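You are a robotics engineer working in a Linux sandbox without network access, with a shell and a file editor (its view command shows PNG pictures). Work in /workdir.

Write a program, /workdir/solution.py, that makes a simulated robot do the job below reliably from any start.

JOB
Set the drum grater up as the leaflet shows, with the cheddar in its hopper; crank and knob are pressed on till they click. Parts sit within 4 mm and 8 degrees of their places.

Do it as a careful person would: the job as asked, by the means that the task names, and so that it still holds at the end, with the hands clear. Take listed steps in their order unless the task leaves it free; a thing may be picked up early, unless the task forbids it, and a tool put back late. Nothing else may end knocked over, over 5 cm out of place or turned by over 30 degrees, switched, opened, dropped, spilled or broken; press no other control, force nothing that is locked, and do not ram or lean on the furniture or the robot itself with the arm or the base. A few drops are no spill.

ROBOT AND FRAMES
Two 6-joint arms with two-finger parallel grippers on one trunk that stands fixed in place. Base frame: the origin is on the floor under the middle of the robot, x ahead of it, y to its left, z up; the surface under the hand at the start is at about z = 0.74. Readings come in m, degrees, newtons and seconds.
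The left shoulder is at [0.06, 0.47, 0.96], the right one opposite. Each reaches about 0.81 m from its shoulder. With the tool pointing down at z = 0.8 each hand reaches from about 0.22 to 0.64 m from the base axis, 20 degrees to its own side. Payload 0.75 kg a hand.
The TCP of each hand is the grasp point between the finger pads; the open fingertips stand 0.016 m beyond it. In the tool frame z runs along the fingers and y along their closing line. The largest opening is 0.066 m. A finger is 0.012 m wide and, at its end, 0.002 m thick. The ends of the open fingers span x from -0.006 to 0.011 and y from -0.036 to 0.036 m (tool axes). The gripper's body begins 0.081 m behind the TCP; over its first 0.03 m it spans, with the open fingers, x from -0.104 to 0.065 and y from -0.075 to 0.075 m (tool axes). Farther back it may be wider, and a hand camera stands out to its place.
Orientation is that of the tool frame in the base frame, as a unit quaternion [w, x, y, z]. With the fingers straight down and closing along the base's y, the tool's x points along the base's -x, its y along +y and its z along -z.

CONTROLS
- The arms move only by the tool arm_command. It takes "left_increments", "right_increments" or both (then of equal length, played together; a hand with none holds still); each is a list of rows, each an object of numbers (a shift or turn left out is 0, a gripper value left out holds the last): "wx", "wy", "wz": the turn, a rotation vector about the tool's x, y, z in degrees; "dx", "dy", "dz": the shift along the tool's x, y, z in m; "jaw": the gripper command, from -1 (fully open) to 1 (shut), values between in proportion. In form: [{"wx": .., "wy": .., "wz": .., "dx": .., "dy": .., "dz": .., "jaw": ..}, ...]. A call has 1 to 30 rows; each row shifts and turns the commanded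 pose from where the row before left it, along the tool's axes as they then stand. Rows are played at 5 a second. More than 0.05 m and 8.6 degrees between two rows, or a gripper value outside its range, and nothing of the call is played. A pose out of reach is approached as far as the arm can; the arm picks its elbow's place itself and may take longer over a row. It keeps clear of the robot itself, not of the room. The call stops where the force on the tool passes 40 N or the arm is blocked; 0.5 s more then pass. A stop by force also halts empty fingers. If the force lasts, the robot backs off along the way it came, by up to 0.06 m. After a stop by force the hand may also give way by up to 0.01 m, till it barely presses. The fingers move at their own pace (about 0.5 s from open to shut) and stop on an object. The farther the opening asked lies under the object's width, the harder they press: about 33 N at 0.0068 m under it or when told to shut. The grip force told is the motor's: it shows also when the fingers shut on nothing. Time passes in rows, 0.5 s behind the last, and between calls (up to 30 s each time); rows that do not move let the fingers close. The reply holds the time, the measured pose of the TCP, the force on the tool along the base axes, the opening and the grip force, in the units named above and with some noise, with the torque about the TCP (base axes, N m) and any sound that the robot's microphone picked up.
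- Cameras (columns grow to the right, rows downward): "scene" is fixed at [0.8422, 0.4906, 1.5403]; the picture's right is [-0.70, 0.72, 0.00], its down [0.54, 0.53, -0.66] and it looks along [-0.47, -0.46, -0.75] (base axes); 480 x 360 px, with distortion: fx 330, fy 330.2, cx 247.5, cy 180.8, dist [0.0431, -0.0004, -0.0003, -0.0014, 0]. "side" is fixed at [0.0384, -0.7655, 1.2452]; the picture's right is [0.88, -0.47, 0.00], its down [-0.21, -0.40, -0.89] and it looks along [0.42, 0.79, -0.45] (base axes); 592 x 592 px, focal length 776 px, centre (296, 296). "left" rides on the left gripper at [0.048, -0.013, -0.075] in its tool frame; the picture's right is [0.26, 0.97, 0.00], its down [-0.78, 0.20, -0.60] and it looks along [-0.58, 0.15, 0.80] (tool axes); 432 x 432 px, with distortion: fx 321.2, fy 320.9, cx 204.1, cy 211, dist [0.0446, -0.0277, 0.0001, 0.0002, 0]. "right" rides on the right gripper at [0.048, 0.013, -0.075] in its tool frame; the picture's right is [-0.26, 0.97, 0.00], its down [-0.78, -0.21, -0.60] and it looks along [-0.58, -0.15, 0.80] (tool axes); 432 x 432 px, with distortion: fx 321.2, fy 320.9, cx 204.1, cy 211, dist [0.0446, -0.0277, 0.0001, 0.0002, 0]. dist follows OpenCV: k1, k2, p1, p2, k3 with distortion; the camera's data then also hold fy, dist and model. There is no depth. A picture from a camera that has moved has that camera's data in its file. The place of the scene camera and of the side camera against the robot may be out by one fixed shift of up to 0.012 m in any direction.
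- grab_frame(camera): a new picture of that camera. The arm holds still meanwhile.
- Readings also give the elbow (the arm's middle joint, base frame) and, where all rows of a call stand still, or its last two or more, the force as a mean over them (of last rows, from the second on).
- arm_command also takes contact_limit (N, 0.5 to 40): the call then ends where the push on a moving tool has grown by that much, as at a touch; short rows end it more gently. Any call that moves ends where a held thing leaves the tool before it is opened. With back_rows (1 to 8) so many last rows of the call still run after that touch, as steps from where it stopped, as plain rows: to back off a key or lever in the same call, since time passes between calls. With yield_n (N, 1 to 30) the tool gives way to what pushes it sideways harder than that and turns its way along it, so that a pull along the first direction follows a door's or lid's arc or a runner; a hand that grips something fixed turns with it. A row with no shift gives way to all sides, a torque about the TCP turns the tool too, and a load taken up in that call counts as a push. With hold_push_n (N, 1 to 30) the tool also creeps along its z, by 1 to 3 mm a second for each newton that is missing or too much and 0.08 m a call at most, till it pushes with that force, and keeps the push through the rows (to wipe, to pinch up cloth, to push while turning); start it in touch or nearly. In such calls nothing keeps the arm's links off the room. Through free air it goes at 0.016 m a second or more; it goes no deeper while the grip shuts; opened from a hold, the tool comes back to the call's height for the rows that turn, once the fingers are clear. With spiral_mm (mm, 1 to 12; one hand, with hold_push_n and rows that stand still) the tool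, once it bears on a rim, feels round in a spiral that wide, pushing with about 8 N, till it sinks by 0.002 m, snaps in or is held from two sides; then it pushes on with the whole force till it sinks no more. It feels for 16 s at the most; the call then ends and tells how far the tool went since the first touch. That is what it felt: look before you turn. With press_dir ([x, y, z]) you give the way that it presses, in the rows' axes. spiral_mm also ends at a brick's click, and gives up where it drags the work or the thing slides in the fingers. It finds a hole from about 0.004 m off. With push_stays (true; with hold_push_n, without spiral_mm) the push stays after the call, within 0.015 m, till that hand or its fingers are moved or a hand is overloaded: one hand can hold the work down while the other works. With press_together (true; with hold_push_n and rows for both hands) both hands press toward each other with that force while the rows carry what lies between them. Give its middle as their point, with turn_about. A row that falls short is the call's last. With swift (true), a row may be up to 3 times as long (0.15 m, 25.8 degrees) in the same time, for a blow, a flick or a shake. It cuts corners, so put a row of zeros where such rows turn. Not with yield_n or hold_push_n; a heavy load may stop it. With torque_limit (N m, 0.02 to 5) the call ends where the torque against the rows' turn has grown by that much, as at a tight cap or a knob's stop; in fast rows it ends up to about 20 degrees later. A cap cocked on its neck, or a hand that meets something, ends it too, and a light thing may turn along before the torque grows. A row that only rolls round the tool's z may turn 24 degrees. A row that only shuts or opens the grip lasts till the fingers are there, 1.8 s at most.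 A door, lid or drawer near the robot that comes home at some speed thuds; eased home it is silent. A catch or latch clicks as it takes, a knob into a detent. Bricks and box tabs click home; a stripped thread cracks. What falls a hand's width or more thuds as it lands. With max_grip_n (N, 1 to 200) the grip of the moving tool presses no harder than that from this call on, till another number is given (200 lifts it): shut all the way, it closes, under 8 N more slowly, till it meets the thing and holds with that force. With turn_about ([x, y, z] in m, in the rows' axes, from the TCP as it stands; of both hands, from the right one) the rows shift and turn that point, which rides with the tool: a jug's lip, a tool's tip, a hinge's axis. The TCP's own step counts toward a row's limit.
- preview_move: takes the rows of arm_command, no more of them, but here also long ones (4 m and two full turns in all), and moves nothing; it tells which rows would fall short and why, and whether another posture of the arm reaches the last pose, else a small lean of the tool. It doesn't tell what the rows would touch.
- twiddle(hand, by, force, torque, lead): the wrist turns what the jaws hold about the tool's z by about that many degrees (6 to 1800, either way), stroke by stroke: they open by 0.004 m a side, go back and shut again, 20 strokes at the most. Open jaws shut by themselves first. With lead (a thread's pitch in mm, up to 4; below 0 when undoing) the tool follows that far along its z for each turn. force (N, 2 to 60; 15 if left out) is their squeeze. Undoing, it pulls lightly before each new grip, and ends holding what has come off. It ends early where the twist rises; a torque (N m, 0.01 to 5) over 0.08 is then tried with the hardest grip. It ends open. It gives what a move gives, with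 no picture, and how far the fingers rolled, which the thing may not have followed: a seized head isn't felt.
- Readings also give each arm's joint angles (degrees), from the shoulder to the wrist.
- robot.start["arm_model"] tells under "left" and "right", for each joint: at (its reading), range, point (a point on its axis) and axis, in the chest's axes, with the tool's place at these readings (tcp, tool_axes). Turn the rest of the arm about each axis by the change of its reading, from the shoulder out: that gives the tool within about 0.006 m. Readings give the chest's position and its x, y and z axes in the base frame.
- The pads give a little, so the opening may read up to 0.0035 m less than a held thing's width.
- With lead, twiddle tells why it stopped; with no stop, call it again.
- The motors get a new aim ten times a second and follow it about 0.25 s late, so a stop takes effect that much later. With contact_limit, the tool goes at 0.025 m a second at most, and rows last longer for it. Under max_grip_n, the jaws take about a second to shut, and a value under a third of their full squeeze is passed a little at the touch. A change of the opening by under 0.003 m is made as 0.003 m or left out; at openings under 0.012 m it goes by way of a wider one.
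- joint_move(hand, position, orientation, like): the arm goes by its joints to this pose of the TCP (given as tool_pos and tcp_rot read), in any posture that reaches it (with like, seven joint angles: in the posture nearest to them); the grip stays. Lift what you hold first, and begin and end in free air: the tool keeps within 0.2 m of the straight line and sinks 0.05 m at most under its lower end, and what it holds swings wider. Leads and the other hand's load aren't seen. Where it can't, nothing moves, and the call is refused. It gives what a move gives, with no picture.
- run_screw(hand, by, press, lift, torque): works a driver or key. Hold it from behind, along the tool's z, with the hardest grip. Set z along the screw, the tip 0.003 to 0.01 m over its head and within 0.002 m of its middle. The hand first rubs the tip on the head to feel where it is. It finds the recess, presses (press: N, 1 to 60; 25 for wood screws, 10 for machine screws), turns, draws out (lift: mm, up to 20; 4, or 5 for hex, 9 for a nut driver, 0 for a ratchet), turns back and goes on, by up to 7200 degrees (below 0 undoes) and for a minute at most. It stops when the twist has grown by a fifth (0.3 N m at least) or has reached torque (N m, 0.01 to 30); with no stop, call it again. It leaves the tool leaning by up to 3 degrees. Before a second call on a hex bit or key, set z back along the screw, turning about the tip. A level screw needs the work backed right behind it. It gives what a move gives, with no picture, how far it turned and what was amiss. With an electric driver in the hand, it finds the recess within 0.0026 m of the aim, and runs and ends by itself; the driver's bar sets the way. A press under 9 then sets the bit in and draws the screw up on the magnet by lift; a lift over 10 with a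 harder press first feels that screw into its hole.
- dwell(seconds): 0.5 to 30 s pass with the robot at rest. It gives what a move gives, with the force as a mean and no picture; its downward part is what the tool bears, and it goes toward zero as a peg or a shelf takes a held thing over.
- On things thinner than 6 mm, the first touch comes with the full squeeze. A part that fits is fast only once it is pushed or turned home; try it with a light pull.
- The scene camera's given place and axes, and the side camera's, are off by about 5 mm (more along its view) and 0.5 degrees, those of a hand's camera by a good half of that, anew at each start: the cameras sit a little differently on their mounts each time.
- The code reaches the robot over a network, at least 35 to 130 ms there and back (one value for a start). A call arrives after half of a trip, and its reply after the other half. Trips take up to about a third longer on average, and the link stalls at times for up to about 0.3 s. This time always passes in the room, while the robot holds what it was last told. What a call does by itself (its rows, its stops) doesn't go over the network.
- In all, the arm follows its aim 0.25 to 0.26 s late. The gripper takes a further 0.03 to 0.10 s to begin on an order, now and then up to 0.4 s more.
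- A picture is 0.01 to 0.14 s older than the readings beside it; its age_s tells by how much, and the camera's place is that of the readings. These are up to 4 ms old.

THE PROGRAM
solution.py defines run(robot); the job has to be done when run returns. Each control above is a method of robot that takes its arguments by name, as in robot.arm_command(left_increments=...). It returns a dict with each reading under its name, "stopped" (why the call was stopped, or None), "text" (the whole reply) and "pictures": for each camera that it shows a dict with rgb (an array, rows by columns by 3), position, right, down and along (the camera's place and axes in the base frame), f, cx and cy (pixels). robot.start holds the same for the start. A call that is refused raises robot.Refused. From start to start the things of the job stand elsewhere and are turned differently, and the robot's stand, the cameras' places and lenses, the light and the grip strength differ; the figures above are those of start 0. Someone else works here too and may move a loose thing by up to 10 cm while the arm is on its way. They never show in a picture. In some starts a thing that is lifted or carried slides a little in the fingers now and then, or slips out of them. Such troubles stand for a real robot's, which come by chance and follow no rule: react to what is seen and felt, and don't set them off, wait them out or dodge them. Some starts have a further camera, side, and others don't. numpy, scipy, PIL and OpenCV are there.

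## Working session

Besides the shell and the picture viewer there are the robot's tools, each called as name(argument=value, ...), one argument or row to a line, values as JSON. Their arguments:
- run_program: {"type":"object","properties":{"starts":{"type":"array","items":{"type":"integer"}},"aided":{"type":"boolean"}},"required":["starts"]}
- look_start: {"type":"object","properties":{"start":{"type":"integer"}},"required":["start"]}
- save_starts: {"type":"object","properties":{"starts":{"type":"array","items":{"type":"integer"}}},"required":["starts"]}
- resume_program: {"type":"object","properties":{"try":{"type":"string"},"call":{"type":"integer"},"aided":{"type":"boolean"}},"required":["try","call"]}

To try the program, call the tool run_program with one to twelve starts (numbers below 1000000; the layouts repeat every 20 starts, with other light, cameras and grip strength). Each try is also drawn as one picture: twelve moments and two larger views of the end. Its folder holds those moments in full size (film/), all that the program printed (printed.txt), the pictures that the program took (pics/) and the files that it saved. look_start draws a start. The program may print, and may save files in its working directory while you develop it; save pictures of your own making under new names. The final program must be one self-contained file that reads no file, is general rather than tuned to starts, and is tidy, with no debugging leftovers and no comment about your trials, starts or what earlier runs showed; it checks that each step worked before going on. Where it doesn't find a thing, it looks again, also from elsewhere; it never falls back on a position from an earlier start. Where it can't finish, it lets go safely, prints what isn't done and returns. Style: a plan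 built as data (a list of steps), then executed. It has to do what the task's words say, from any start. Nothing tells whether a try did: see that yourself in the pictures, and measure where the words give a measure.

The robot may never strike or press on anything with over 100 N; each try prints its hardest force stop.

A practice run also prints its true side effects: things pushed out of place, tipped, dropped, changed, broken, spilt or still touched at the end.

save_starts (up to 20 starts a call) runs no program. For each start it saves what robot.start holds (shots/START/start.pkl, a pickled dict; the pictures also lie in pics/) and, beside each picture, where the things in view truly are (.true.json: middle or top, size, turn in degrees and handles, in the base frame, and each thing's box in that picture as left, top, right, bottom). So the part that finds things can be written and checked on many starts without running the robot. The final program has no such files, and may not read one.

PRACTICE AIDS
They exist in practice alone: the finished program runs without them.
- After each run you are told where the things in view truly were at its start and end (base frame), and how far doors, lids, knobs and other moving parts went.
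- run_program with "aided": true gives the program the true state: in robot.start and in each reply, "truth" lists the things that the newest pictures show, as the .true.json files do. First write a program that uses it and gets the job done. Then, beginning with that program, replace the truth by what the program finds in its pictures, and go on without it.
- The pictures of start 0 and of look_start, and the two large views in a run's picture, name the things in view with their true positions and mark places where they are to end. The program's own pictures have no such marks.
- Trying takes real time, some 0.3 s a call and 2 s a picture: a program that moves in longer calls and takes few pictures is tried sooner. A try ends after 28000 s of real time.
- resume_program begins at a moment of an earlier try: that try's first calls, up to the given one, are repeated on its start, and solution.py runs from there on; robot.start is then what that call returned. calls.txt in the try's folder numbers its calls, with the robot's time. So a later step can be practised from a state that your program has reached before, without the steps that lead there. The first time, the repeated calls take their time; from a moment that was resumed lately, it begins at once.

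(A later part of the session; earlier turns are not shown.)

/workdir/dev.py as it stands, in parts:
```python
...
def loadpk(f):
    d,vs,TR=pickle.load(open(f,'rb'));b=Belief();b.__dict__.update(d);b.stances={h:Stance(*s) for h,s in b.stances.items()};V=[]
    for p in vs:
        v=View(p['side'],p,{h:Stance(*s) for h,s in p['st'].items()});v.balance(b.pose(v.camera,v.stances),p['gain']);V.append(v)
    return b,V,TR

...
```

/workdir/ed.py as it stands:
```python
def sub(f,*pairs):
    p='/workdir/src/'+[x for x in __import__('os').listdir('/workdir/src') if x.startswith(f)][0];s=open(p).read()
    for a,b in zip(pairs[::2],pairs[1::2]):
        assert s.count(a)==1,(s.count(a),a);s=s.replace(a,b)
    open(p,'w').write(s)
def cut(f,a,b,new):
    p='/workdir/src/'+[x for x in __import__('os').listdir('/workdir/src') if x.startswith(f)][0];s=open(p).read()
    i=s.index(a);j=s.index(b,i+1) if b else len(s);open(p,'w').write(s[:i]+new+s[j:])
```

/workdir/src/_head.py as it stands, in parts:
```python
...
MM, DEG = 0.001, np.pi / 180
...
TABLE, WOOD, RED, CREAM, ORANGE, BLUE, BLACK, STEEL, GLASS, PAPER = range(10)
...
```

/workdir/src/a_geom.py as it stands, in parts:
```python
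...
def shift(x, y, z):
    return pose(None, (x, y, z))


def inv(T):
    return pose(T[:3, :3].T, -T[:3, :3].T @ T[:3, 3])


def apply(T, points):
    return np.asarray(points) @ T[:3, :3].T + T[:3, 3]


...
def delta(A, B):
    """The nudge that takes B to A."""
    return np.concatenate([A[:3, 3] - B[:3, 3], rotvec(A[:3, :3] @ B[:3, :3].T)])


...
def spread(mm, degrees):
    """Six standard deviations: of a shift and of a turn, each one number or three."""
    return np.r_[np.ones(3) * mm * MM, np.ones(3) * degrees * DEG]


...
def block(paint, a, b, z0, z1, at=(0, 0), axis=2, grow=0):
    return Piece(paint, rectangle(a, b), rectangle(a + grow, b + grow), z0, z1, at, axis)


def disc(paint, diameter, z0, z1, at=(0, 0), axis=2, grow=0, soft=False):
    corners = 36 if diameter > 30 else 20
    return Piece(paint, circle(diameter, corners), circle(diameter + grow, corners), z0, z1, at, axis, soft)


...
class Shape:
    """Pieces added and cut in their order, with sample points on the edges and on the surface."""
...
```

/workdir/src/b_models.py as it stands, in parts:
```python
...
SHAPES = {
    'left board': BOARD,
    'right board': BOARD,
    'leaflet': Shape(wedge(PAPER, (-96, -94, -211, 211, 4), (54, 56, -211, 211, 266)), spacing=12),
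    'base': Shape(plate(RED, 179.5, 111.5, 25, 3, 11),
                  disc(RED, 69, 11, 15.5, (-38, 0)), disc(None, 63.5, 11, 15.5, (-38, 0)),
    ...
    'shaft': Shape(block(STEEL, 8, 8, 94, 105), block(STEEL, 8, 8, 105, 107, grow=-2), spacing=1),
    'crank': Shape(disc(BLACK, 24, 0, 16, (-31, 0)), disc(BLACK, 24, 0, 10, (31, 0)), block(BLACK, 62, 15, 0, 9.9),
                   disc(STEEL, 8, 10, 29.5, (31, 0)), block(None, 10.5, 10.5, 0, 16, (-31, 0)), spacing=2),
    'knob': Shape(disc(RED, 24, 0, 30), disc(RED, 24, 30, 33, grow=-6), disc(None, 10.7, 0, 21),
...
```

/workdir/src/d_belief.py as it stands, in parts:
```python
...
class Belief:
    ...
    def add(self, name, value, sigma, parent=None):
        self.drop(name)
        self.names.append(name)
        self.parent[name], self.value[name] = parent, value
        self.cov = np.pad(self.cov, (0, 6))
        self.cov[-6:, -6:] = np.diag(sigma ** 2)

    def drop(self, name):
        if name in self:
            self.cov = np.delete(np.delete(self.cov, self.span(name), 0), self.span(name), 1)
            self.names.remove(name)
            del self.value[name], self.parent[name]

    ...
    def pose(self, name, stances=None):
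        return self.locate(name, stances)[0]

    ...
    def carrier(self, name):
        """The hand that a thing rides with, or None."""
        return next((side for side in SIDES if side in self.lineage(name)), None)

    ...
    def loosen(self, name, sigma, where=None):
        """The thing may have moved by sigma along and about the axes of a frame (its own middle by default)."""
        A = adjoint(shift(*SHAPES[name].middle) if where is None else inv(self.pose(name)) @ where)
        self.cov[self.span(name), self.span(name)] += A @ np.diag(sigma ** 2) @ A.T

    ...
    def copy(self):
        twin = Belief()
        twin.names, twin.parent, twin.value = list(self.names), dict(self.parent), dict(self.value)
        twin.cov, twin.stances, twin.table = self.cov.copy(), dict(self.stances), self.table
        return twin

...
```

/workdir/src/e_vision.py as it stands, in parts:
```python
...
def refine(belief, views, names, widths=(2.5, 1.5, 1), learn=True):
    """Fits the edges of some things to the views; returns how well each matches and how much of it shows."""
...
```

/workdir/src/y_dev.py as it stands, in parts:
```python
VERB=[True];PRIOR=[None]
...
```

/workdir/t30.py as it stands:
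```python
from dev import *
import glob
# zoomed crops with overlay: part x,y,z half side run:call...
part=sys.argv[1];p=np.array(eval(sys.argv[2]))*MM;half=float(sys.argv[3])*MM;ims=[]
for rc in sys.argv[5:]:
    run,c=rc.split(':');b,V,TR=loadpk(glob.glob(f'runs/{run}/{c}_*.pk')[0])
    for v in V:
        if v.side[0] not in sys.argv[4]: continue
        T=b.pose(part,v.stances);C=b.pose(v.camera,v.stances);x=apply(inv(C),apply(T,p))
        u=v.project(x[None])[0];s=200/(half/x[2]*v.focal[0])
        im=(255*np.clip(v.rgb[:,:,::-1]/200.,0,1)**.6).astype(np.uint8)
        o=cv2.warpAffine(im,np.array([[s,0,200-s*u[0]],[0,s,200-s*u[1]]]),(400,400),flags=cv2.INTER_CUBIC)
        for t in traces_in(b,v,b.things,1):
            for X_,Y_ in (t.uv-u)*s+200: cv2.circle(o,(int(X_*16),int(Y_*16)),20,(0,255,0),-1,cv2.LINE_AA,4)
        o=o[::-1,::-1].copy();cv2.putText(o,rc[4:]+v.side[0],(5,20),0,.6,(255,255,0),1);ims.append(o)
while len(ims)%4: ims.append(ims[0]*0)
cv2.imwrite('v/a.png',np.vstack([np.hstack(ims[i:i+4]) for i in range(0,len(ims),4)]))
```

```bash
cd /workdir && sed -n 80,183p src/i_grasp.py; ls runs/029_start9 | grep crank | grep pk | tr '\n' ' '; ls runs/029_start16 | grep crank | grep pk | tr '\n' ' '; ls runs/029_start17 | grep crank | grep pk | tr '\n' ' '
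```

```text
            if cost < best[0]:
                cost += tightness(min(room.margin(T, opening(grasp.width)) for T in tools))
                best = min(best, (cost, side, grasp), key=lambda option: option[0])
    if best[0] == np.inf:
        raise Trouble(f'there is no way to get at the {name}')
    say('handiest', name, best[:2], (belief.pose(name) @ best[2].tool)[:3, 2])  #DEV
    return best[1:]


def layovers(belief, name):
    """Poses at free spots in which a part may be put down on its way."""
    radius, area = SHAPES[name].radius, TABLE_GRID[::3, ::3].reshape(-1, 2)
    room = Room(belief, 'left', (name, 'right', 'table', *BOARDS))
    free = np.min([room.distances(np.c_[area, np.full(len(area), 0.77)], 0.15) - 0.035,
                   beyond_slab('base', belief.pose('base'), area) - 0.04,
                   np.linalg.norm(area - belief.cradle, axis=1) - 0.04,
                   np.linalg.norm(area - workplace(belief)[:2, 3], axis=1) - 0.125]
                  + [np.abs(beyond_slab(board, belief.pose(board), area)) - 0.005 for board in BOARDS], 0) > radius
    area = area[free & belief.over_table(area, radius + 0.03)]
    wishes = [middle(name, belief.pose(name))[:2]] + [(x, y * sign) for x, y in ((0.34, 0.3), (0.42, 0.5)) for sign in (1, -1)]
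    spots = {tuple(area[np.linalg.norm(area - wish, axis=1).argmin()]) for wish in wishes if len(area)}
    poses = []
    for spot, rest in product(spots, RESTS[name]):
        for yaw in range(0, 360 // len(twins(name)) * (1 + (name == 'cheddar')) if rest is UPRIGHT else 360, 30):
            T = pose(rot(2, yaw) @ rest)
            height = floor_under(belief, np.array([spot]))[0] - apply(T, SHAPES[name].corners)[:, 2].min()
            poses.append(moved(T, np.r_[spot - middle(name, T)[:2], height]))
    return poses


def workplace(belief):
    """Where the base is best worked on: between the boards and near the robot, turned as in the leaflet."""
    room = np.min([beyond_slab(board, belief.pose(board), TABLE_AREA) for board in BOARDS], 0)
    cost = (np.linalg.norm(TABLE_AREA - (0.385, 0.03), axis=1) + 5 * np.maximum(0.11 - room, 0)
            + ~belief.over_table(TABLE_AREA, 0.09))
    return on_table(*TABLE_AREA[cost.argmin()], -np.pi / 2)


def seat_pose(belief, name):
    return belief.pose(SEATS[name].on) @ SEATS[name].pose


def way_out(belief, name, T):
    """The shift that takes a part clear of a place: straight out of its seat if it sticks in that, else upward."""
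    seat = SEATS[name]
    if seat.on in belief:
        home = seat_pose(belief, name)
        out, off = home[:3, :3] @ seat.out, middle(name, T) - middle(name, home)
        if np.linalg.norm(np.cross(off, out)) < 0.012 and -0.01 < off @ out < seat.depth + 5 * MM:
            return out * (seat.depth + HOVER - off @ out)
    return LIFT * Z


def plan_move(belief, name, goals, held=None):
    """The first of the moves that bring a part most easily to one of its goals, or with none to a free spot.

    The places are joined by the grasps that suit both; a grasp is checked in full only once it is chosen.
    """
    holder, options, turns = belief.carrier(name), list(grasps(name)), np.array(twins(name, 15))
    if holder:
        options.insert(0, Grasp(inv(belief.value[name]), belief.stances[holder].gap, 0, held.seats))
    places = np.array([belief.pose(name), *goals, *layovers(belief, name)])
    is_goal = (np.arange(len(places)) > 0) & (np.arange(len(places)) <= (len(goals) or np.inf))
    lifts = np.array([way_out(belief, name, T) for T in places])
    shunned = [grasp.cost / 2 + 1.5 + belief.missed.count((name, grasp.width)) for grasp in options]
    tools = places[:, None, None] @ turns[:, None] @ np.array([grasp.tool for grasp in options])
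    lowest = (tools[..., 2, :3] @ BODY.corners.T).min(-1) + tools[..., 2, 3]
    costs = np.stack([np.max([strain(belief.joints_for(side, T)) for T in
                              (tools, tools @ shift(0, 0, -BACK_OFF), moved(tools, lifts[:, None, None]))], 0)
                      + np.where(lowest < TABLE_TOP + 8 * MM, np.inf, shunned) for side in SIDES], 2)
    costs[1:len(goals) + 1, ..., [not grasp.seats for grasp in options]] = np.inf
    checked = np.zeros(costs.shape, bool)
    if holder:
        costs[0], checked[0] = np.inf, True
        costs[0, 0, list(SIDES).index(holder), 0] = 0
    rooms = [Room(belief, side, (name, OTHER[side])) for side in SIDES]

    def links_of(place):
        return (best[place] + best).reshape(len(best), -1).min(1)

    best = costs.min(1)
    links = np.array([links_of(place) for place in range(len(places))])
    for _ in range(1500):
        chain, legs = cheapest(links, np.flatnonzero(is_goal)), []
        if not chain:
            break
        for a, b in zip(chain, chain[1:]):
            hand, k = np.unravel_index((best[a] + best[b]).argmin(), best.shape[1:])
            legs += [(place, costs[place, :, hand, k].argmin(), hand, k) for place in (a, b)]
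        if all(checked[leg] for leg in legs):
            (_, first, hand, k), (place, second, _, _) = legs[:2]
            say('plan', name, chain, list(SIDES)[hand], [round(costs[leg], 2) for leg in legs], 'tool', tools[0, first, k, :3, 2], tools[place, second, k, :3, 2], options[k].width)  #DEV
            return Move(list(SIDES)[hand], options[k], turns[first], places[place] @ turns[second], is_goal[place])
        for leg in {leg for leg in legs if not checked[leg]}:
            place, turn, hand, k = leg
            T, gap = tools[place, turn, k], opening(options[k].width)
            margin = min(rooms[hand].margin(T, options[k].width),
                         *(rooms[hand].margin(U, gap) for U in (T, T @ shift(0, 0, -0.02), moved(T, lifts[place]))))
            costs[leg] += tightness(margin, -MM) if holder and k == 0 else tightness(margin)
            checked[leg], best[place] = True, costs[place].min(0)
            links[place] = links[:, place] = links_of(place)
    raise Trouble(f'there is no way to handle the {name}')


112_examine_crank.pk 192_examine_crank.pk 194_obs_crank.pk 199_obs_crank.pk 201_obs_crank.pk 211_examine_crank.pk 213_obs_crank.pk 218_obs_crank.pk 220_obs_crank.pk 229_examine_crank.pk 231_obs_crank.pk 237_obs_crank.pk 241_obs_crank.pk 244_obs_crank.pk 251_obs_crank.pk 266_obs_crank.pk 270_examine_crank.pk 275_examine_crank.pk 277_obs_crank.pk 282_obs_crank.pk 285_obs_crank.pk 294_examine_crank.pk 296_obs_crank.pk 302_obs_crank.pk 305_obs_crank.pk 315_examine_crank.pk 318_obs_crank.pk 328_examine_crank.pk 330_obs_crank.pk 336_obs_crank.pk 342_obs_crank.pk 345_obs_crank.pk 353_obs_crank.pk 359_obs_crank.pk 370_obs_crank.pk 374_examine_crank.pk 379_examine_crank.pk 381_obs_crank.pk 393_examine_crank.pk 397_examine_crank.pk 399_obs_crank.pk 404_obs_crank.pk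 406_obs_crank.pk 415_examine_crank.pk 417_obs_crank.pk 424_obs_crank.pk 426_obs_crank.pk 435_examine_crank.pk 438_obs_crank.pk 443_obs_crank.pk 449_examine_crank.pk 451_obs_crank.pk 456_obs_crank.pk 458_obs_crank.pk 467_examine_crank.pk 469_obs_crank.pk 217_examine_crank.pk 219_obs_crank.pk 225_obs_crank.pk 228_obs_crank.pk 237_examine_crank.pk 239_obs_crank.pk 245_obs_crank.pk 247_obs_crank.pk 257_examine_crank.pk 259_obs_crank.pk 264_obs_crank.pk 268_obs_crank.pk 271_obs_crank.pk 279_obs_crank.pk 289_obs_crank.pk 191_examine_crank.pk 193_obs_crank.pk 198_obs_crank.pk 201_obs_crank.pk 210_examine_crank.pk 212_obs_crank.pk 217_obs_crank.pk 221_obs_crank.pk 224_obs_crank.pk 232_obs_crank.pk 246_obs_crank.pk 
```

```bash
cd /workdir && python3 t30.py crank -31,0,8 20 rl 029_start16:217 029_start16:237 029_start16:257 029_start16:268 029_start17:191 029_start17:210 
```

```text
(no output)
```

View /workdir/v/a.png

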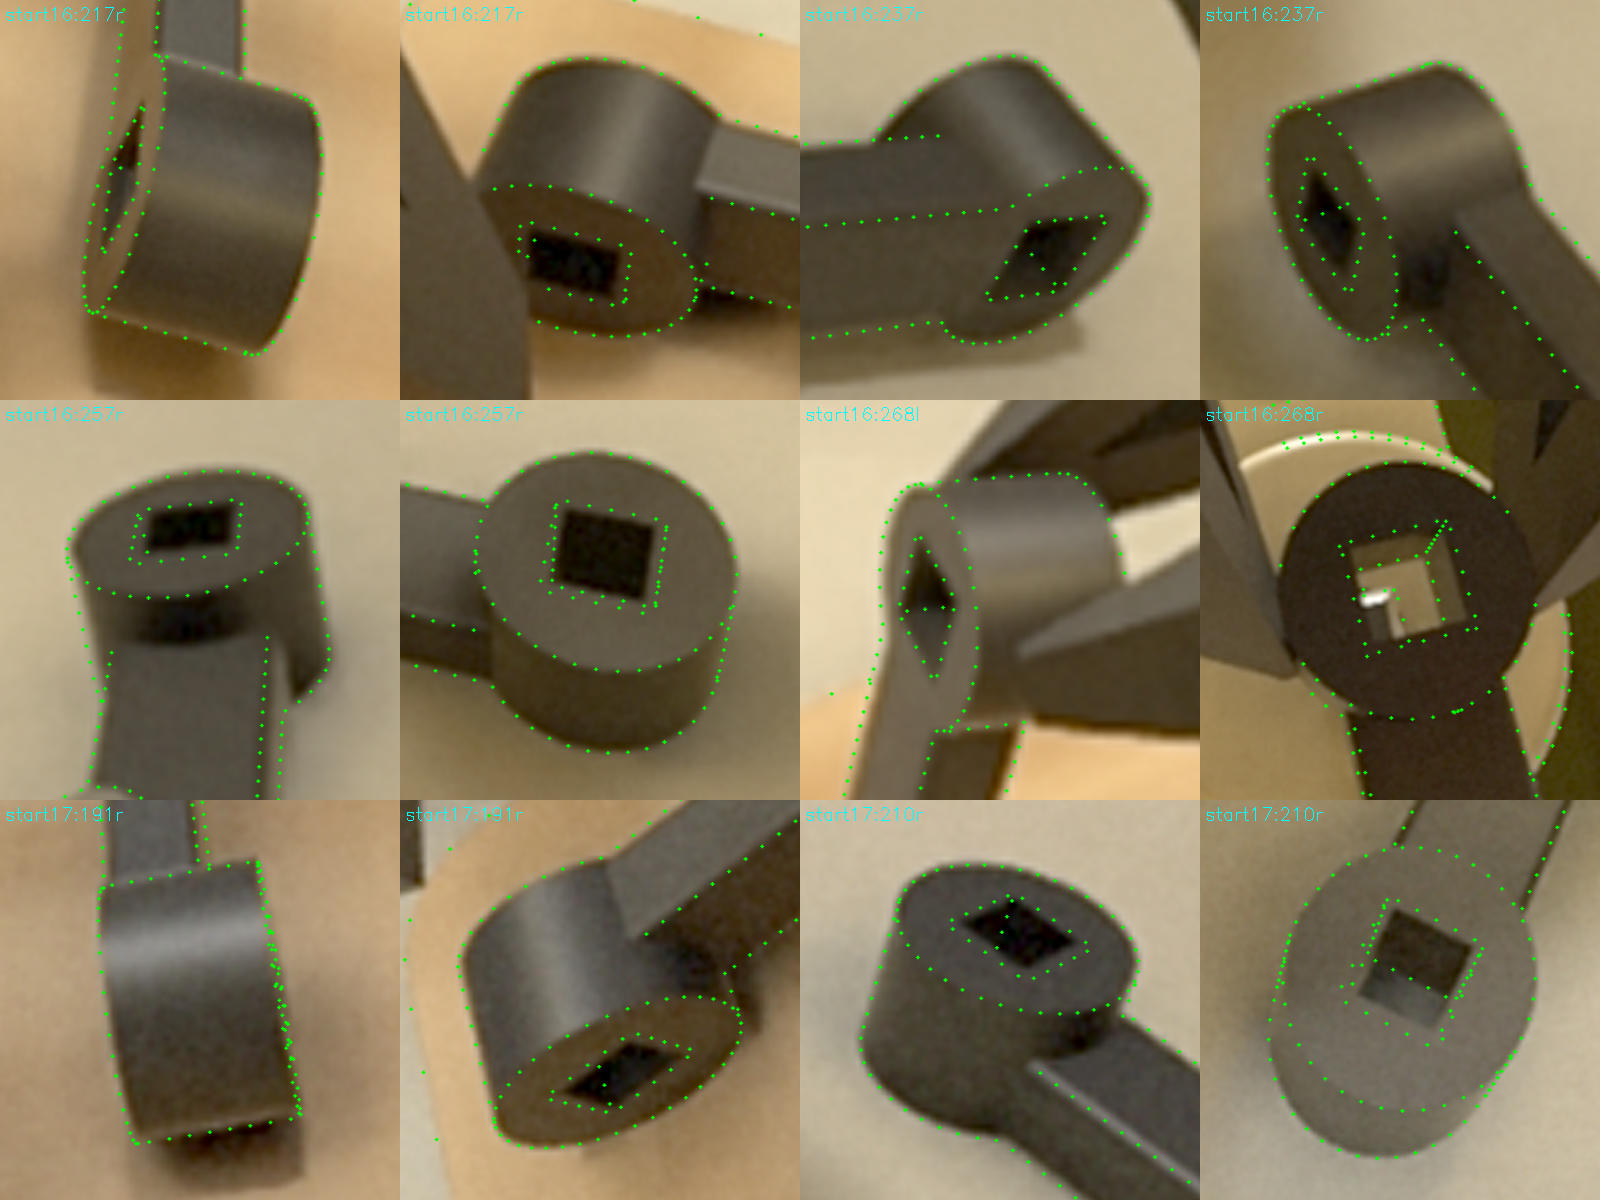

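```bash
cd /workdir && sed -n 128,298p src/a_geom.py
```

```text
def circle(diameter, corners=36):
    a = (np.arange(corners) + 0.5) * 2 * np.pi / corners
    return np.column_stack([np.cos(a), np.sin(a)]) * diameter / (1 + np.cos(np.pi / corners))


def block(paint, a, b, z0, z1, at=(0, 0), axis=2, grow=0):
    return Piece(paint, rectangle(a, b), rectangle(a + grow, b + grow), z0, z1, at, axis)


def disc(paint, diameter, z0, z1, at=(0, 0), axis=2, grow=0, soft=False):
    corners = 36 if diameter > 30 else 20
    return Piece(paint, circle(diameter, corners), circle(diameter + grow, corners), z0, z1, at, axis, soft)


def plate(paint, a, b, radius, z0, z1):
    """A slab with round corners and soft edges, which show only in its outline."""
    middles = np.repeat(rectangle(a - 2 * radius, b - 2 * radius), 5, axis=0)
    angles = np.radians(np.repeat(np.arange(4) * 90, 5) + np.tile(np.linspace(0, 90, 5), 4))
    outline = middles + radius * np.column_stack([np.cos(angles), np.sin(angles)])
    return Piece(paint, outline, outline, z0, z1, soft=True)


def wedge(paint, low, high):
    """A solid between two rectangles, each given as x0, x1, y0, y1, z."""
    ends = [np.array([[x1, y1], [x0, y1], [x0, y0], [x1, y0]], float) for x0, x1, y0, y1, _ in (low, high)]
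    return Piece(paint, *ends, low[4], high[4])


class Shape:
    """Pieces added and cut in their order, with sample points on the edges and on the surface."""

    def __init__(self, *pieces, spacing=2.5, lathed=False):
        self.pieces, self.spacing, self.lathed = pieces, spacing * MM, lathed
        self.normals = np.vstack([p.normals for p in pieces]).astype(np.float32)
        self.offsets = np.concatenate([p.offsets for p in pieces]).astype(np.float32)
        self.starts = np.cumsum([0] + [len(p.offsets) for p in pieces[:-1]])
        self.paints = np.array([-1 if p.paint is None else p.paint for p in pieces])
        self.corners = np.vstack([np.vstack([p.low, p.high]) for p in pieces if p.paint is not None])
        self.middle = (self.corners.min(0) + self.corners.max(0)) / 2
        self.radius = np.linalg.norm(self.corners - self.middle, axis=1).max()
        self._sample_edges()
        self._sample_skin()

    def _depths(self, points):
        heights = self.normals @ np.asarray(points, np.float32).T - self.offsets[:, None]
        return np.array([rows.max(0) for rows in np.split(heights, self.starts[1:])])

    def _paint_of(self, within):
        paint = np.full(within.shape[1:], -1)
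        for k, colour in enumerate(self.paints):
            paint[within[k]] = colour
        return paint

    def paint_at(self, points):
        """The paint of the solid at each point, -1 in the air."""
        return self._paint_of(self._depths(points) < 0)

    def distance(self, points):
        """A lower bound of each point's distance from the solid, negative inside."""
        out = np.full(len(points), np.inf)
        for depth, colour in zip(self._depths(points), self.paints):
            out = np.minimum(out, depth) if colour >= 0 else np.maximum(out, -depth)
        return out

    def cast(self, eye, rays, reach=9.0):
        """The distance at which each ray meets the solid (9 where it does not), and the paint there."""
        ahead = rays @ (self.middle - eye)
        near = (np.sum((self.middle - eye) ** 2) - ahead ** 2 < self.radius ** 2) & (ahead - self.radius < reach)
        distance, paint = np.full(len(rays), 9.0), np.full(len(rays), -1)
        if near.any():
            slope = self.normals @ rays[near].T.astype(np.float32) + np.float32(1e-12)
            t = (self.offsets - self.normals @ eye.astype(np.float32))[:, None] / slope
            enter = np.array([r.max(0) for r in np.split(np.where(slope < 0, t, 0), self.starts[1:])])
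            leave = np.array([r.min(0) for r in np.split(np.where(slope > 0, t, 9), self.starts[1:])])
            probe = np.where(self.paints[:, None] >= 0, enter, leave) + 5e-5
            paints = self._paint_of((probe > enter[:, None]) & (probe < leave[:, None]))
            probe[paints < 0] = 9
            distance[near], paint[near] = probe.min(0), paints[probe.argmin(0), np.arange(near.sum())]
        return distance, paint

    def hides(self, eye, points):
        """Whether the solid lies between the eye and each point."""
        length = np.linalg.norm(points - eye, axis=1)
        return self.cast(eye, (points - eye) / length[:, None], length)[0] < length - 0.8 * MM

    def _sample_edges(self):
        rows, lines = [], 0
        for piece in self.pieces:
            is_round = len(piece.low) > 8
            for ring, cap in zip((piece.low, piece.high), piece.normals[-2:]):
                for a, b, side in zip(ring, np.roll(ring, -1, 0), piece.sides):
                    rows.append((a, b, lines, side * piece.soft, cap * piece.soft))
                    lines += not is_round
                lines += 1
            for a, b, before, after in zip(piece.low, piece.high, np.roll(piece.sides, 1, 0), piece.sides):
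                rows.append((a, b, lines, before * is_round, after * is_round))
                lines += 1
        a, b, line, before, after = (np.array(column) for column in zip(*rows))
        counts = np.maximum(1, np.round(np.linalg.norm(b - a, axis=1) / self.spacing)).astype(int)
        row = np.repeat(np.arange(len(a)), counts)
        share = np.concatenate([(np.arange(n) + 0.5) / n for n in counts])
        points, along = a[row] + (b - a)[row] * share[:, None], unit(b - a)[row]
        # A ring of probes round each sample tells whether the finished solid has an edge there.
        u = unit(np.cross(along, np.eye(3)[np.abs(along).argmin(1)]))
        angles = (np.arange(24) + 0.5) * np.pi / 12
        spokes = u[:, None] * np.cos(angles)[:, None] + np.cross(along, u)[:, None] * np.sin(angles)[:, None]
        paint = np.stack([self.paint_at(points + 0.2 * MM * spokes[:, k]) for k in range(24)], 1)
        filled = paint >= 0
        index = np.arange(len(points))
        first = (filled & ~np.roll(filled, 1, 1)).argmax(1)
        last = (filled & ~np.roll(filled, -1, 1)).argmax(1)
        amount, smooth = filled.sum(1), before[row].any(1)
        gentle = (before * after).sum(1)[row] > 0.5
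        crease = (np.abs(amount - 12) > 1) | (paint[index, first] != paint[index, last])
        keep = (amount > 1) & (amount < 23) & np.where(gentle, np.abs(amount - 12) <= 2, crease)
        twins = cKDTree(np.c_[points, np.abs(along) * 0.01]).query_pairs(0.3 * MM, output_type='ndarray')
        keep[twins[keep[twins[:, 0]], 1]] = False
        self.edge, self.along, self.line = points[keep], along[keep], line[row][keep]
        self.outward = -unit((spokes * filled[..., None]).sum(1))[keep]
        self.before, self.after, self.smooth = before[row][keep], after[row][keep], smooth[keep]
        self.src = (row[keep], share[keep])  #DEV

    def _sample_skin(self):
        rng = np.random.default_rng(0)
        points, normals = [], []
        for piece in self.pieces:
            a, b = piece.low, piece.high
            c, d = np.roll(a, -1, 0), np.roll(b, -1, 0)
            faces = [(a, c, d, piece.sides), (a, d, b, piece.sides),
                     (a, c, a * 0 + a.mean(0), a * 0 + piece.normals[-2]),
                     (b, d, b * 0 + b.mean(0), b * 0 + piece.normals[-1])]
            p, q, r, n = (np.vstack(column) for column in zip(*faces))
            area = np.linalg.norm(np.cross(q - p, r - p), axis=1) / 2
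            pick = rng.choice(len(area), int(area.sum() / (1.6 * self.spacing) ** 2) + 1, p=area / area.sum())
            w = rng.dirichlet(np.ones(3), len(pick))
            points.append(p[pick] * w[:, :1] + q[pick] * w[:, 1:2] + r[pick] * w[:, 2:])
            normals.append(n[pick] * (-1 if piece.paint is None else 1))
        points, normals = np.vstack(points), np.vstack(normals)
        paint = self.paint_at(points - 0.1 * MM * normals)
        keep = rng.permutation(np.flatnonzero((paint >= 0) & (self.paint_at(points + 0.1 * MM * normals) < 0)))
        self.skin, self.skin_normal, self.skin_paint = points[keep], normals[keep], paint[keep]

    def edges_from(self, eye):
        """Indices of the edge samples that show from the eye; glass hides none."""
        rays = self.edge - eye
        turning = (rays * self.before).sum(1) * (rays * self.after).sum(1) < 0
        index = np.flatnonzero(~self.smooth | turning)
        if self.paints[0] == GLASS:
            return index
        return index[~self.hides(eye, self.edge[index] + 0.25 * MM * self.outward[index])]

    @cached_property
    def aspects(self):
        """For each of ASPECTS, a fixed number of the edge and surface samples that show from there."""
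        def evenly(index, weight, n):
            total = np.cumsum(weight)
            return index[np.searchsorted(total, (np.arange(n) + 0.5) / n * total[-1])]

        edges, skins = [], []
        for way in ASPECTS:
            eye = self.middle + way * (0.22 + self.radius)
            index = self.edges_from(eye)
            edges.append(evenly(index, np.sqrt(1.001 - (self.along[index] @ way) ** 2), 64))
            index = np.flatnonzero(self.skin_normal[:400] @ way > 0)
            hidden = self.hides(eye, self.skin[index] + 0.25 * MM * self.skin_normal[index])
            skins.append(evenly(index, self.skin_normal[index] @ way * (1.001 - hidden), 32))
        return np.array(edges), np.array(skins)
```

```bash
cd /workdir && cat > t32.py <<'EOF'
from dev import *
import glob
VERB[0]=0
D=[loadpk(f) for f in sorted(glob.glob('runs/02[89]_*/*examine_crank.pk')) if 'start9' not in f][:24]
def mk(hole=8.4,mouth=10.5,md=3,aw=15,at=9.9,hub=24,hh=16,end=24,eh=10,pin=8,ph=29.5,L=31):
    return Shape(disc(BLACK, hub, 0, hh, (-31, 0)), disc(BLACK, end, 0, eh, (L, 0)), block(BLACK, 62, aw, 0, at),
                   disc(STEEL, pin, eh, ph, (L, 0)), block(None, hole, hole, 0, hh, (-31, 0)), block(None, mouth, mouth, 0, md, (-31, 0),grow=hole-mouth), spacing=2)
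def sc(**k):
    SHAPES['crank']=mk(**k);m=[]
    for b,V,TR in D:
        t=b.copy();t.loosen('crank',spread(1,2));m.append(refine(t,V,['crank'],(1.5,1,.7),learn=False)['crank'][0])
    return round(float(np.mean(m)),3)
base={}
for key,vals in dict(hole=(8.2,8.4,8.6,8.8,9),aw=(14.5,15,15.5,16,16.5),at=(8,9,9.5,9.9),mouth=(10,10.5,11,11.5),hub=(23.6,24,24.4),hh=(15.5,16,16.5),end=(22,23,24,25),eh=(10,10.5,11),pin=(7.6,8,8.4),ph=(28,29,29.5,30,31),L=(30.5,31,31.5)).items():
    r={v:sc(**{**base,key:v}) for v in vals};base[key]=max(r,key=r.get);print(key,r)
EOF
time python3 t32.py
```

```text
hole {8.2: 0.709, 8.4: 0.713, 8.6: 0.714, 8.8: 0.713, 9: 0.71}
aw {14.5: 0.717, 15: 0.714, 15.5: 0.698, 16: 0.673, 16.5: 0.644}
at {8: 0.654, 9: 0.717, 9.5: 0.741, 9.9: 0.717}
mouth {10: 0.739, 10.5: 0.741, 11: 0.741, 11.5: 0.735}
hub {23.6: 0.733, 24: 0.741, 24.4: 0.722}
hh {15.5: 0.719, 16: 0.741, 16.5: 0.716}
end {22: 0.656, 23: 0.711, 24: 0.741, 25: 0.692}
eh {10: 0.741, 10.5: 0.725, 11: 0.691}
pin {7.6: 0.738, 8: 0.741, 8.4: 0.733}
ph {28: 0.743, 29: 0.748, 29.5: 0.741, 30: 0.727, 31: 0.724}
L {30.5: 0.736, 31: 0.748, 31.5: 0.74}
real	0m40.946s
user	0m40.637s
sys	0m0.268s
```

```bash
cd /workdir && cat > t32.py <<'EOF'
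from dev import *
import glob,random
VERB[0]=0
def scan(name,mk,pats,params,n=24):
    fs=sorted(f for p in pats for f in glob.glob('runs/02[789]_*/'+p) if '29_start9' not in f and '29_start4' not in f);random.seed(1);random.shuffle(fs)
    D=[loadpk(f) for f in fs[:n]]
    def sc(**k):
        SHAPES[name]=mk(**k);m=[]
        for b,V,TR in D:
            t=b.copy();t.loosen(name,spread(1,2));m.append(refine(t,V,[name],(1.5,1,.7),learn=False)[name][0])
        return int(1000*float(np.mean(m)))
    base={}
    for key,vals in params.items():
        r={v:sc(**{**base,key:v}) for v in vals};base[key]=max(r,key=r.get);print(name,key,r,flush=True)
def crank(hole=8.5,mouth=10.7,md=3,aw=14.5,a0=0,at=9.5,hub=24,hh=16,end=24,eh=10,pin=8,ph=29,L=31,ch=.01):
    return Shape(disc(BLACK, hub, 0, hh, (-31, 0)), disc(BLACK, end, 0, eh, (L, 0)), block(BLACK, 62, aw, a0, at),
                   disc(STEEL, pin, eh, ph, (L, 0)),disc(STEEL, pin, ph, ph+ch, (L, 0),grow=-2*ch), block(None, hole, hole, 0, hh, (-31, 0)), block(None, mouth, mouth, 0, md, (-31, 0),grow=hole-mouth), spacing=2)
def barrel(D=60,x0=-35,x1=43,ch=1.3,cw=48,c0=68,top=92,fw=38,fh=17,nx=31,ny=24,bore=54.5,hole=13,zc=50):
    BORE=dict(at=(0,zc),axis=0)
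    return Shape(disc(CREAM, D, x0, -24, **BORE), disc(CREAM, D, -24, 24, **BORE),
                    disc(CREAM, D, 24, x1-ch, **BORE), disc(CREAM, D, x1-ch, x1, grow=-2*ch, **BORE),
                    block(CREAM, cw, cw, c0, top), block(CREAM, fw, fw, 0, fh), block(CREAM, nx, ny, fh, 26),
                    disc(None, bore, x0, 37, **BORE), disc(None, hole, 37, x1, **BORE),
                    block(None, 43.5, 43.5, 82, top), block(None, 37, 37, 50, 82), block(None, 25, 25, 0, 16.5))
def drum(fl=58,fh=14,D=50,s1=77,e=82,rd=10.5,r1=94,sq=8,tip=107,ch=.01):
    return Shape(disc(BLACK, fl, 0, fh), disc(STEEL, D, fh, s1), disc(BLACK, D, s1, e-3),
                  disc(BLACK, D, e-3, e, grow=-6), disc(STEEL, rd, e, r1), block(STEEL, sq, sq, r1, tip-2*ch),block(STEEL, sq, sq, tip-2*ch, tip,grow=-2*ch),
                  disc(None, 44, 0, 75), disc(None, 43, -20, 70), lathed=True)
if sys.argv[1]=='0':
    scan('crank',crank,['*examine_crank.pk'],dict(a0=(0,.5,1),aw=(13.5,14,14.5,15),ch=(.01,1,1.5),ph=(27.5,28,28.5,29),md=(1.2,2,3)))
    scan('drum',drum,['*examine_drum.pk','*shaft.pk','*obs_drum.pk'],dict(fl=(57.5,58,58.5),fh=(13.5,14,14.5),D=(49.5,50,50.5),e=(81,82,83),rd=(10,10.5,11,11.5),r1=(92,93,94,95),ch=(.01,.7,1),tip=(106,107,108,109)),36)
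else:
    scan('barrel',barrel,['*examine_barrel.pk','*obs_barrel.pk','*obs_hopper.pk','*obs_knob.pk','*given.pk'],dict(D=(59.4,60,60.6),x0=(-35.7,-35,-34.3),x1=(42.3,43,43.7),ch=(1,1.3,1.6,2),cw=(47.5,48,48.5),top=(91.5,92,92.5),fw=(37.4,38,38.6),fh=(16,17,18),nx=(30,31,32),ny=(23,24,25),bore=(54,54.5,55),hole=(12,13,14),zc=(49.5,50,50.5)),40)
EOF
(python3 t32.py 0 > o0.txt & python3 t32.py 1 > o1.txt; wait); cat o0.txt o1.txt
```

```text
crank a0 {0: 746, 0.5: 719, 1: 679}
crank aw {13.5: 692, 14: 725, 14.5: 746, 15: 752}
crank ch {0.01: 752, 1: 744, 1.5: 747}
crank ph {27.5: 748, 28: 753, 28.5: 755, 29: 752}
crank md {1.2: 755, 2: 756, 3: 755}
drum fl {57.5: 589, 58: 592, 58.5: 573}
drum fh {13.5: 565, 14: 592, 14.5: 578}
drum D {49.5: 586, 50: 592, 50.5: 576}
drum e {81: 561, 82: 592, 83: 566}
drum rd {10: 593, 10.5: 592, 11: 594, 11.5: 595}
drum r1 {92: 593, 93: 595, 94: 595, 95: 593}
drum ch {0.01: 595, 0.7: 595, 1: 596}
drum tip {106: 592, 107: 596, 108: 595, 109: 593}
barrel D {59.4: 598, 60: 612, 60.6: 588}
barrel x0 {-35.7: 590, -35: 612, -34.3: 579}
barrel x1 {42.3: 611, 43: 612, 43.7: 596}
barrel ch {1: 610, 1.3: 612, 1.6: 612, 2: 612}
barrel cw {47.5: 583, 48: 612, 48.5: 593}
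barrel top {91.5: 583, 92: 612, 92.5: 605}
barrel fw {37.4: 605, 38: 612, 38.6: 604}
barrel fh {16: 586, 17: 612, 18: 588}
barrel nx {30: 612, 31: 612, 32: 613}
barrel ny {23: 612, 24: 613, 25: 608}
barrel bore {54: 608, 54.5: 613, 55: 613}
barrel hole {12: 608, 13: 613, 14: 609}
barrel zc {49.5: 593, 50: 613, 50.5: 586}
```

```bash
cd /workdir && cat > e.py <<'EOF'
from ed import *
sub('b_', """    'crank': Shape(disc(BLACK, 24, 0, 16, (-31, 0)), disc(BLACK, 24, 0, 10, (31, 0)), block(BLACK, 62, 15, 0, 9.9),
                   disc(STEEL, 8, 10, 29.5, (31, 0)), block(None, 10.5, 10.5, 0, 16, (-31, 0)), spacing=2),""",
"""    'crank': Shape(disc(BLACK, 24, 0, 16, (-31, 0)), disc(BLACK, 24, 0, 10, (31, 0)), block(BLACK, 62, 14.9, 0, 9.5),
                   disc(STEEL, 8, 10, 28.8, (31, 0)), block(None, 8.5, 8.5, 0, 16, (-31, 0)),
                   block(None, 10.6, 10.6, 0, 2, (-31, 0), grow=-2.1), spacing=2),""")
EOF
python3 e.py
cat > t33.py <<'EOF'
from dev import *
import glob
VERB[0]=0
# re-estimate crank nose vs shaft tip with the drum set free
for d in sorted(glob.glob('runs/02[789]_*')):
    s=''
    for f in sorted(glob.glob(d+'/*obs_crank.pk')):
        b,V,TR=loadpk(f)
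        if not b.carrier('crank') or len(V)<2: continue
        def rel(b): 
            B=b.pose('barrel');return (apply(b.pose('crank'),(-.031,0,0))-apply(b.pose('drum'),(0,0,.107)))@B[:3,:3]/MM
        r0=rel(b)
        if r0[0]>12: continue
        t=b.copy();t.loosen('crank',spread(1,2));refine(t,V,['crank'],(2.5,1.5,1));r1=rel(t)
        T=t.pose('drum');t.drop('drum');t.add('shaft',T,spread(1e-3,1e-3));t.loosen('shaft',spread(1.5,(.3,.3,4)),T@shift(0,0,.1));m=refine(t,V,['shaft'],(4,2.5,1.5,1))['shaft']
        B=b.pose('barrel');ds=(apply(t.pose('shaft'),(0,0,.107))-apply(T,(0,0,.107)))@B[:3,:3]/MM
        print(d[5:],os.path.basename(f)[:3],'crank',(r1-r0).round(1),'tip',(apply(inv(B)@T,(0,0,.107))/MM-(58,0,50)).round(1),'shaft',ds.round(1),round(np.degrees(delta(inv(T)@t.pose('shaft'),np.eye(4))[5]),1),np.round(m,2))
        if 'start9' not in d and 'start19' not in d: break
EOF
python3 t33.py; python3 t29.py '02[789]' | cut -c1-200 | head -50
```

```text
027_start1 280 crank [-0.1  0.2  0.3] tip [ 0.3 -0.5 -0.4] shaft [ 0.1 -0.1 -0.3] 1.1 [0.72 9.03]
027_start13 232 crank [0.5 0.1 0.1] tip [ 0.3  0.3 -0.8] shaft [ 0.3 -0.3  0.1] -0.5 [0.76 8.85]
027_start19 226 crank [0.2 0.2 0.1] tip [ 0.2  0.1 -1. ] shaft [ 0.3 -0.5  0.4] -1.6 [0.7  7.31]
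027_start19 234 crank [ 0.4  0.2 -0.4] tip [ 0.3 -0.1 -0.9] shaft [ 0.  -0.2  0.5] -0.5 [0.48 5.47]
027_start19 240 crank [ 1.3  0.1 -0.4] tip [ 0.1 -0.  -0.5] shaft [-0.3  0.2 -0.5] -0.4 [0.51 6.45]
027_start19 248 crank [ 0.   0.2 -0.3] tip [-0.3 -0.1 -0.7] shaft [-0.3  0.2 -0.7] -1.7 [0.55 6.28]
027_start19 253 crank [ 0.3  0.2 -0.3] tip [-1.1 -0.1 -1. ] shaft [0.1 0.4 0.3] -1.7 [0.52 7.7 ]
027_start19 262 crank [ 0.7  0.  -0. ] tip [ 0.2 -0.  -0.9] shaft [-0.3  0.7 -0.6] -0.1 [0.49 5.7 ]
027_start19 267 crank [ 0.4  0.1 -0.1] tip [ 0.2 -0.1 -1. ] shaft [-0.2 -0.6 -0.5] -0.4 [0.47 5.95]
027_start2 269 crank [0.  0.1 0.2] tip [ 0.3 -0.1 -1. ] shaft [ 0.2 -0.1  0.1] -1.3 [0.77 8.01]
027_start5 259 crank [0.2 0.1 0.1] tip [ 0.5 -0.8 -0.5] shaft [ 0.2  0.1 -0.2] -0.5 [0.73 7.5 ]
027_start7 260 crank [ 0.1  0.2 -0.1] tip [ 0.4 -0.2 -0.7] shaft [ 0.6 -0.2  0.5] -0.0 [ 0.72 11.97]
028_start10 252 crank [ 0.2  0.1 -0. ] tip [ 0.3  0.2 -1. ] shaft [ 0.5 -0.3  0.3] -0.8 [0.79 7.36]
028_start11 327 crank [ 0.3  0.1 -0.1] tip [-0.1 -0.5  0.1] shaft [ 0.  -0.3 -0.4] 0.9 [0.67 4.76]
028_start12 262 crank [-0.1  0.1  0.2] tip [ 0.7  0.8 -1. ] shaft [ 0.2 -0.5  0.1] 0.6 [0.7  9.72]
028_start14 209 crank [ 0.4  0.2 -0.1] tip [ 0.3  0.2 -0.8] shaft [ 0.3 -0.5  0.5] -0.6 [0.76 7.47]
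028_start8 244 crank [ 0.1 -0.1  0.1] tip [ 0.4 -0.  -0.5] shaft [ 0.2 -0.1  0.2] -2.8 [ 0.72 10.31]
029_start16 271 crank [0.3 0.2 0.1] tip [ 0.3 -0.  -0.7] shaft [-0.  -0.4  0.2] -0.8 [0.74 7.55]
029_start17 224 crank [0.1 0.2 0.1] tip [-0.1  0.5 -1.4] shaft [ 0.7 -0.8  0.8] -1.0 [ 0.77 10.91]
029_start18 232 crank [ 0.3 -0.   0.1] tip [-0.6 -0.  -0.8] shaft [-0.4  0.1  0.1] 0.8 [0.69 8.04]
029_start4 289 crank [ 0.2  0.2 -0.1] tip [ 0.3  0.3 -1.2] shaft [ 0.7 -0.5  0.7] 1.2 [0.8 8.1]
029_start6 200 crank [0.3 0.2 0.1] tip [ 0.1 -0.1 -0.7] shaft [ 0.6 -0.3  0.3] 1.0 [ 0.67 10.31]
029_start9 244 crank [ 0.3  0.1 -0. ] tip [ 0.4 -0.2 -0.4] shaft [ 0.4 -0.1 -0.4] -1.4 [0.62 8.74]
029_start9 251 crank [ 0.7  0.1 -0.3] tip [ 0.7 -0.5 -0.9] shaft [-0.1  0.2 -0.1] -0.0 [0.44 6.31]
029_start9 345 crank [0.5 0.2 0.5] tip [-2.7 -0.1 -1.5] shaft [-0.1  0.   0.6] -0.3 [0.66 4.81]
029_start9 353 crank [0.7 0.1 0.5] tip [-1.4 -0.  -2. ] shaft [-0.2  0.   0.8] -0.3 [0.47 8.61]
029_start9 359 crank [0.7 0.1 0.6] tip [-1.1  0.4 -2.1] shaft [ 0.1 -0.6  0.7] -1.8 [0.41 9.6 ]
027_start1 e0.3,-0.5 (0.5 2.6 -4.3) F-7 L1.8/2 (-0.7 0.7 -0.9) F-9 L1.0/2 SLID
027_start13 e1.0,0.0 (-1.1 -0.8 -7.2) F-1 L1.2/2 (-1.5 -0.5 -2.8) F-7 L1.2/2 SLID
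027_start19 e-0.8,0.9 (-0.6 2.7 -5.0) F-6 L1.4/3 (-1.1 6.8 2.2) F-18 L4.8/7 MISS 
   e-0.9,1.0 (-0.4 2.8 -5.1) F-10 L2.1/4 (-0.8 6.3 3.4) F-17 L4.3/6 MISS 
   e-1.0,0.5 (-0.6 3.1 -5.3) F-6 L0.0/0 (-0.6 5.9 3.4) F-16 L1.9/1 MISS 
   e-0.5,-0.5 (0.3 4.8 -5.4) F-9 L3.1/5 MISS 
   e-1.5,-0.4 (-0.7 0.2 -6.7) F-6 L0.0/0 (0.2 5.7 0.1) F-13 L0.2/2 MISS 
   e-1.0,-0.4 (0.9 -0.2 -8.4) F-1 L0.2/0 (-0.8 1.9 -2.0) F-7 L0.1/0 SLID
027_start2 e0.2,-0.9 (-0.9 -1.1 -7.1) F-2 L0.8/1 (-0.3 0.6 -0.6) F-6 L0.8/1 SLID
027_start5 e0.3,-0.9 (0.7 -0.8 -6.7) F-5 L-0.2/-2 (0.6 1.0 -0.1) F-7 L0.3/-1 SLID
027_start7 e0.0,0.1 (-1.6 0.2 -8.8) F0 L0.1/1 (-0.4 0.6 -2.0) F-11 L0.1/-0 SLID
028_start10 e-0.6,0.2 (-0.2 -1.1 -6.2) F-2 L0.5/1 (-0.2 0.9 -1.9) F-8 L0.5/2 SLID
028_start11 e-0.1,-1.0 (0.0 -0.8 -6.7) F-4 L0.0/0 (0.7 0.8 -1.3) F-6 L0.3/0 SLID
028_start12 e-1.0,-0.8 (0.3 -1.0 -8.6) F-1 L0.0/0 (0.0 3.1 -0.9) F-7 L0.7/0 SLID
028_start14 e-1.0,0.5 (-0.6 -1.2 -7.3) F-4 L-0.1/-0 (-0.4 0.3 -2.2) F-8 L0.0/0 SLID
028_start6 
028_start8 e-0.2,-1.0 (-0.5 -0.6 -7.7) F-3 L0.0/0 (-0.5 1.1 -2.4) F-5 L-0.1/-0 SLID
029_start16 e-0.6,0.5 (-1.2 0.4 -8.8) F0 L-0.2/-0 (-0.4 1.3 -1.8) F-4 L0.0/-0 SLID
029_start17 e0.0,0.3 (0.5 1.9 -5.9) F-6 L1.9/3 (-1.2 1.0 -1.7) F-8 L1.1/2 SLID
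029_start18 e-0.2,-0.3 (-0.4 0.1 -7.7) F-5 L0.3/1 (-0.6 -0.3 -2.1) F-9 L0.2/-1 SLID
029_start4 e-0.8,0.2 (-1.0 -0.6 -7.7) F-4 L0.1/-1 (-0.5 -0.1 -2.0) F-6 L0.1/0 SLID
029_start6 e-0.6,-0.6 (-0.3 -0.8 -8.1) F-2 L0.7/-1 (-0.6 0.4 -1.8) F-6 L0.7/0 SLID
029_start9 e-0.4,-0.5 (-0.3 1.8 -6.0) F-7 L1.1/-2 (-1.0 5.3 1.5) F-14 L3.1/1 (-1.1 7.0 0.6) F-16 L4.1/4 TROU 
   e0.4,-0.2 (1.0 3.5 -2.3) F-8 L1.9/3 MISS 
   e-0.5,0.4 (-0.4 3.4 -3.8) F-9 L1.7/4 (-1.8 5.2 3.0) F-14 L3.3/6 (-1.9 6.1 2.2) F-14 L3.9/7 (-2.3 8.0 1.1) F-22 L5.1/9 TROU
```

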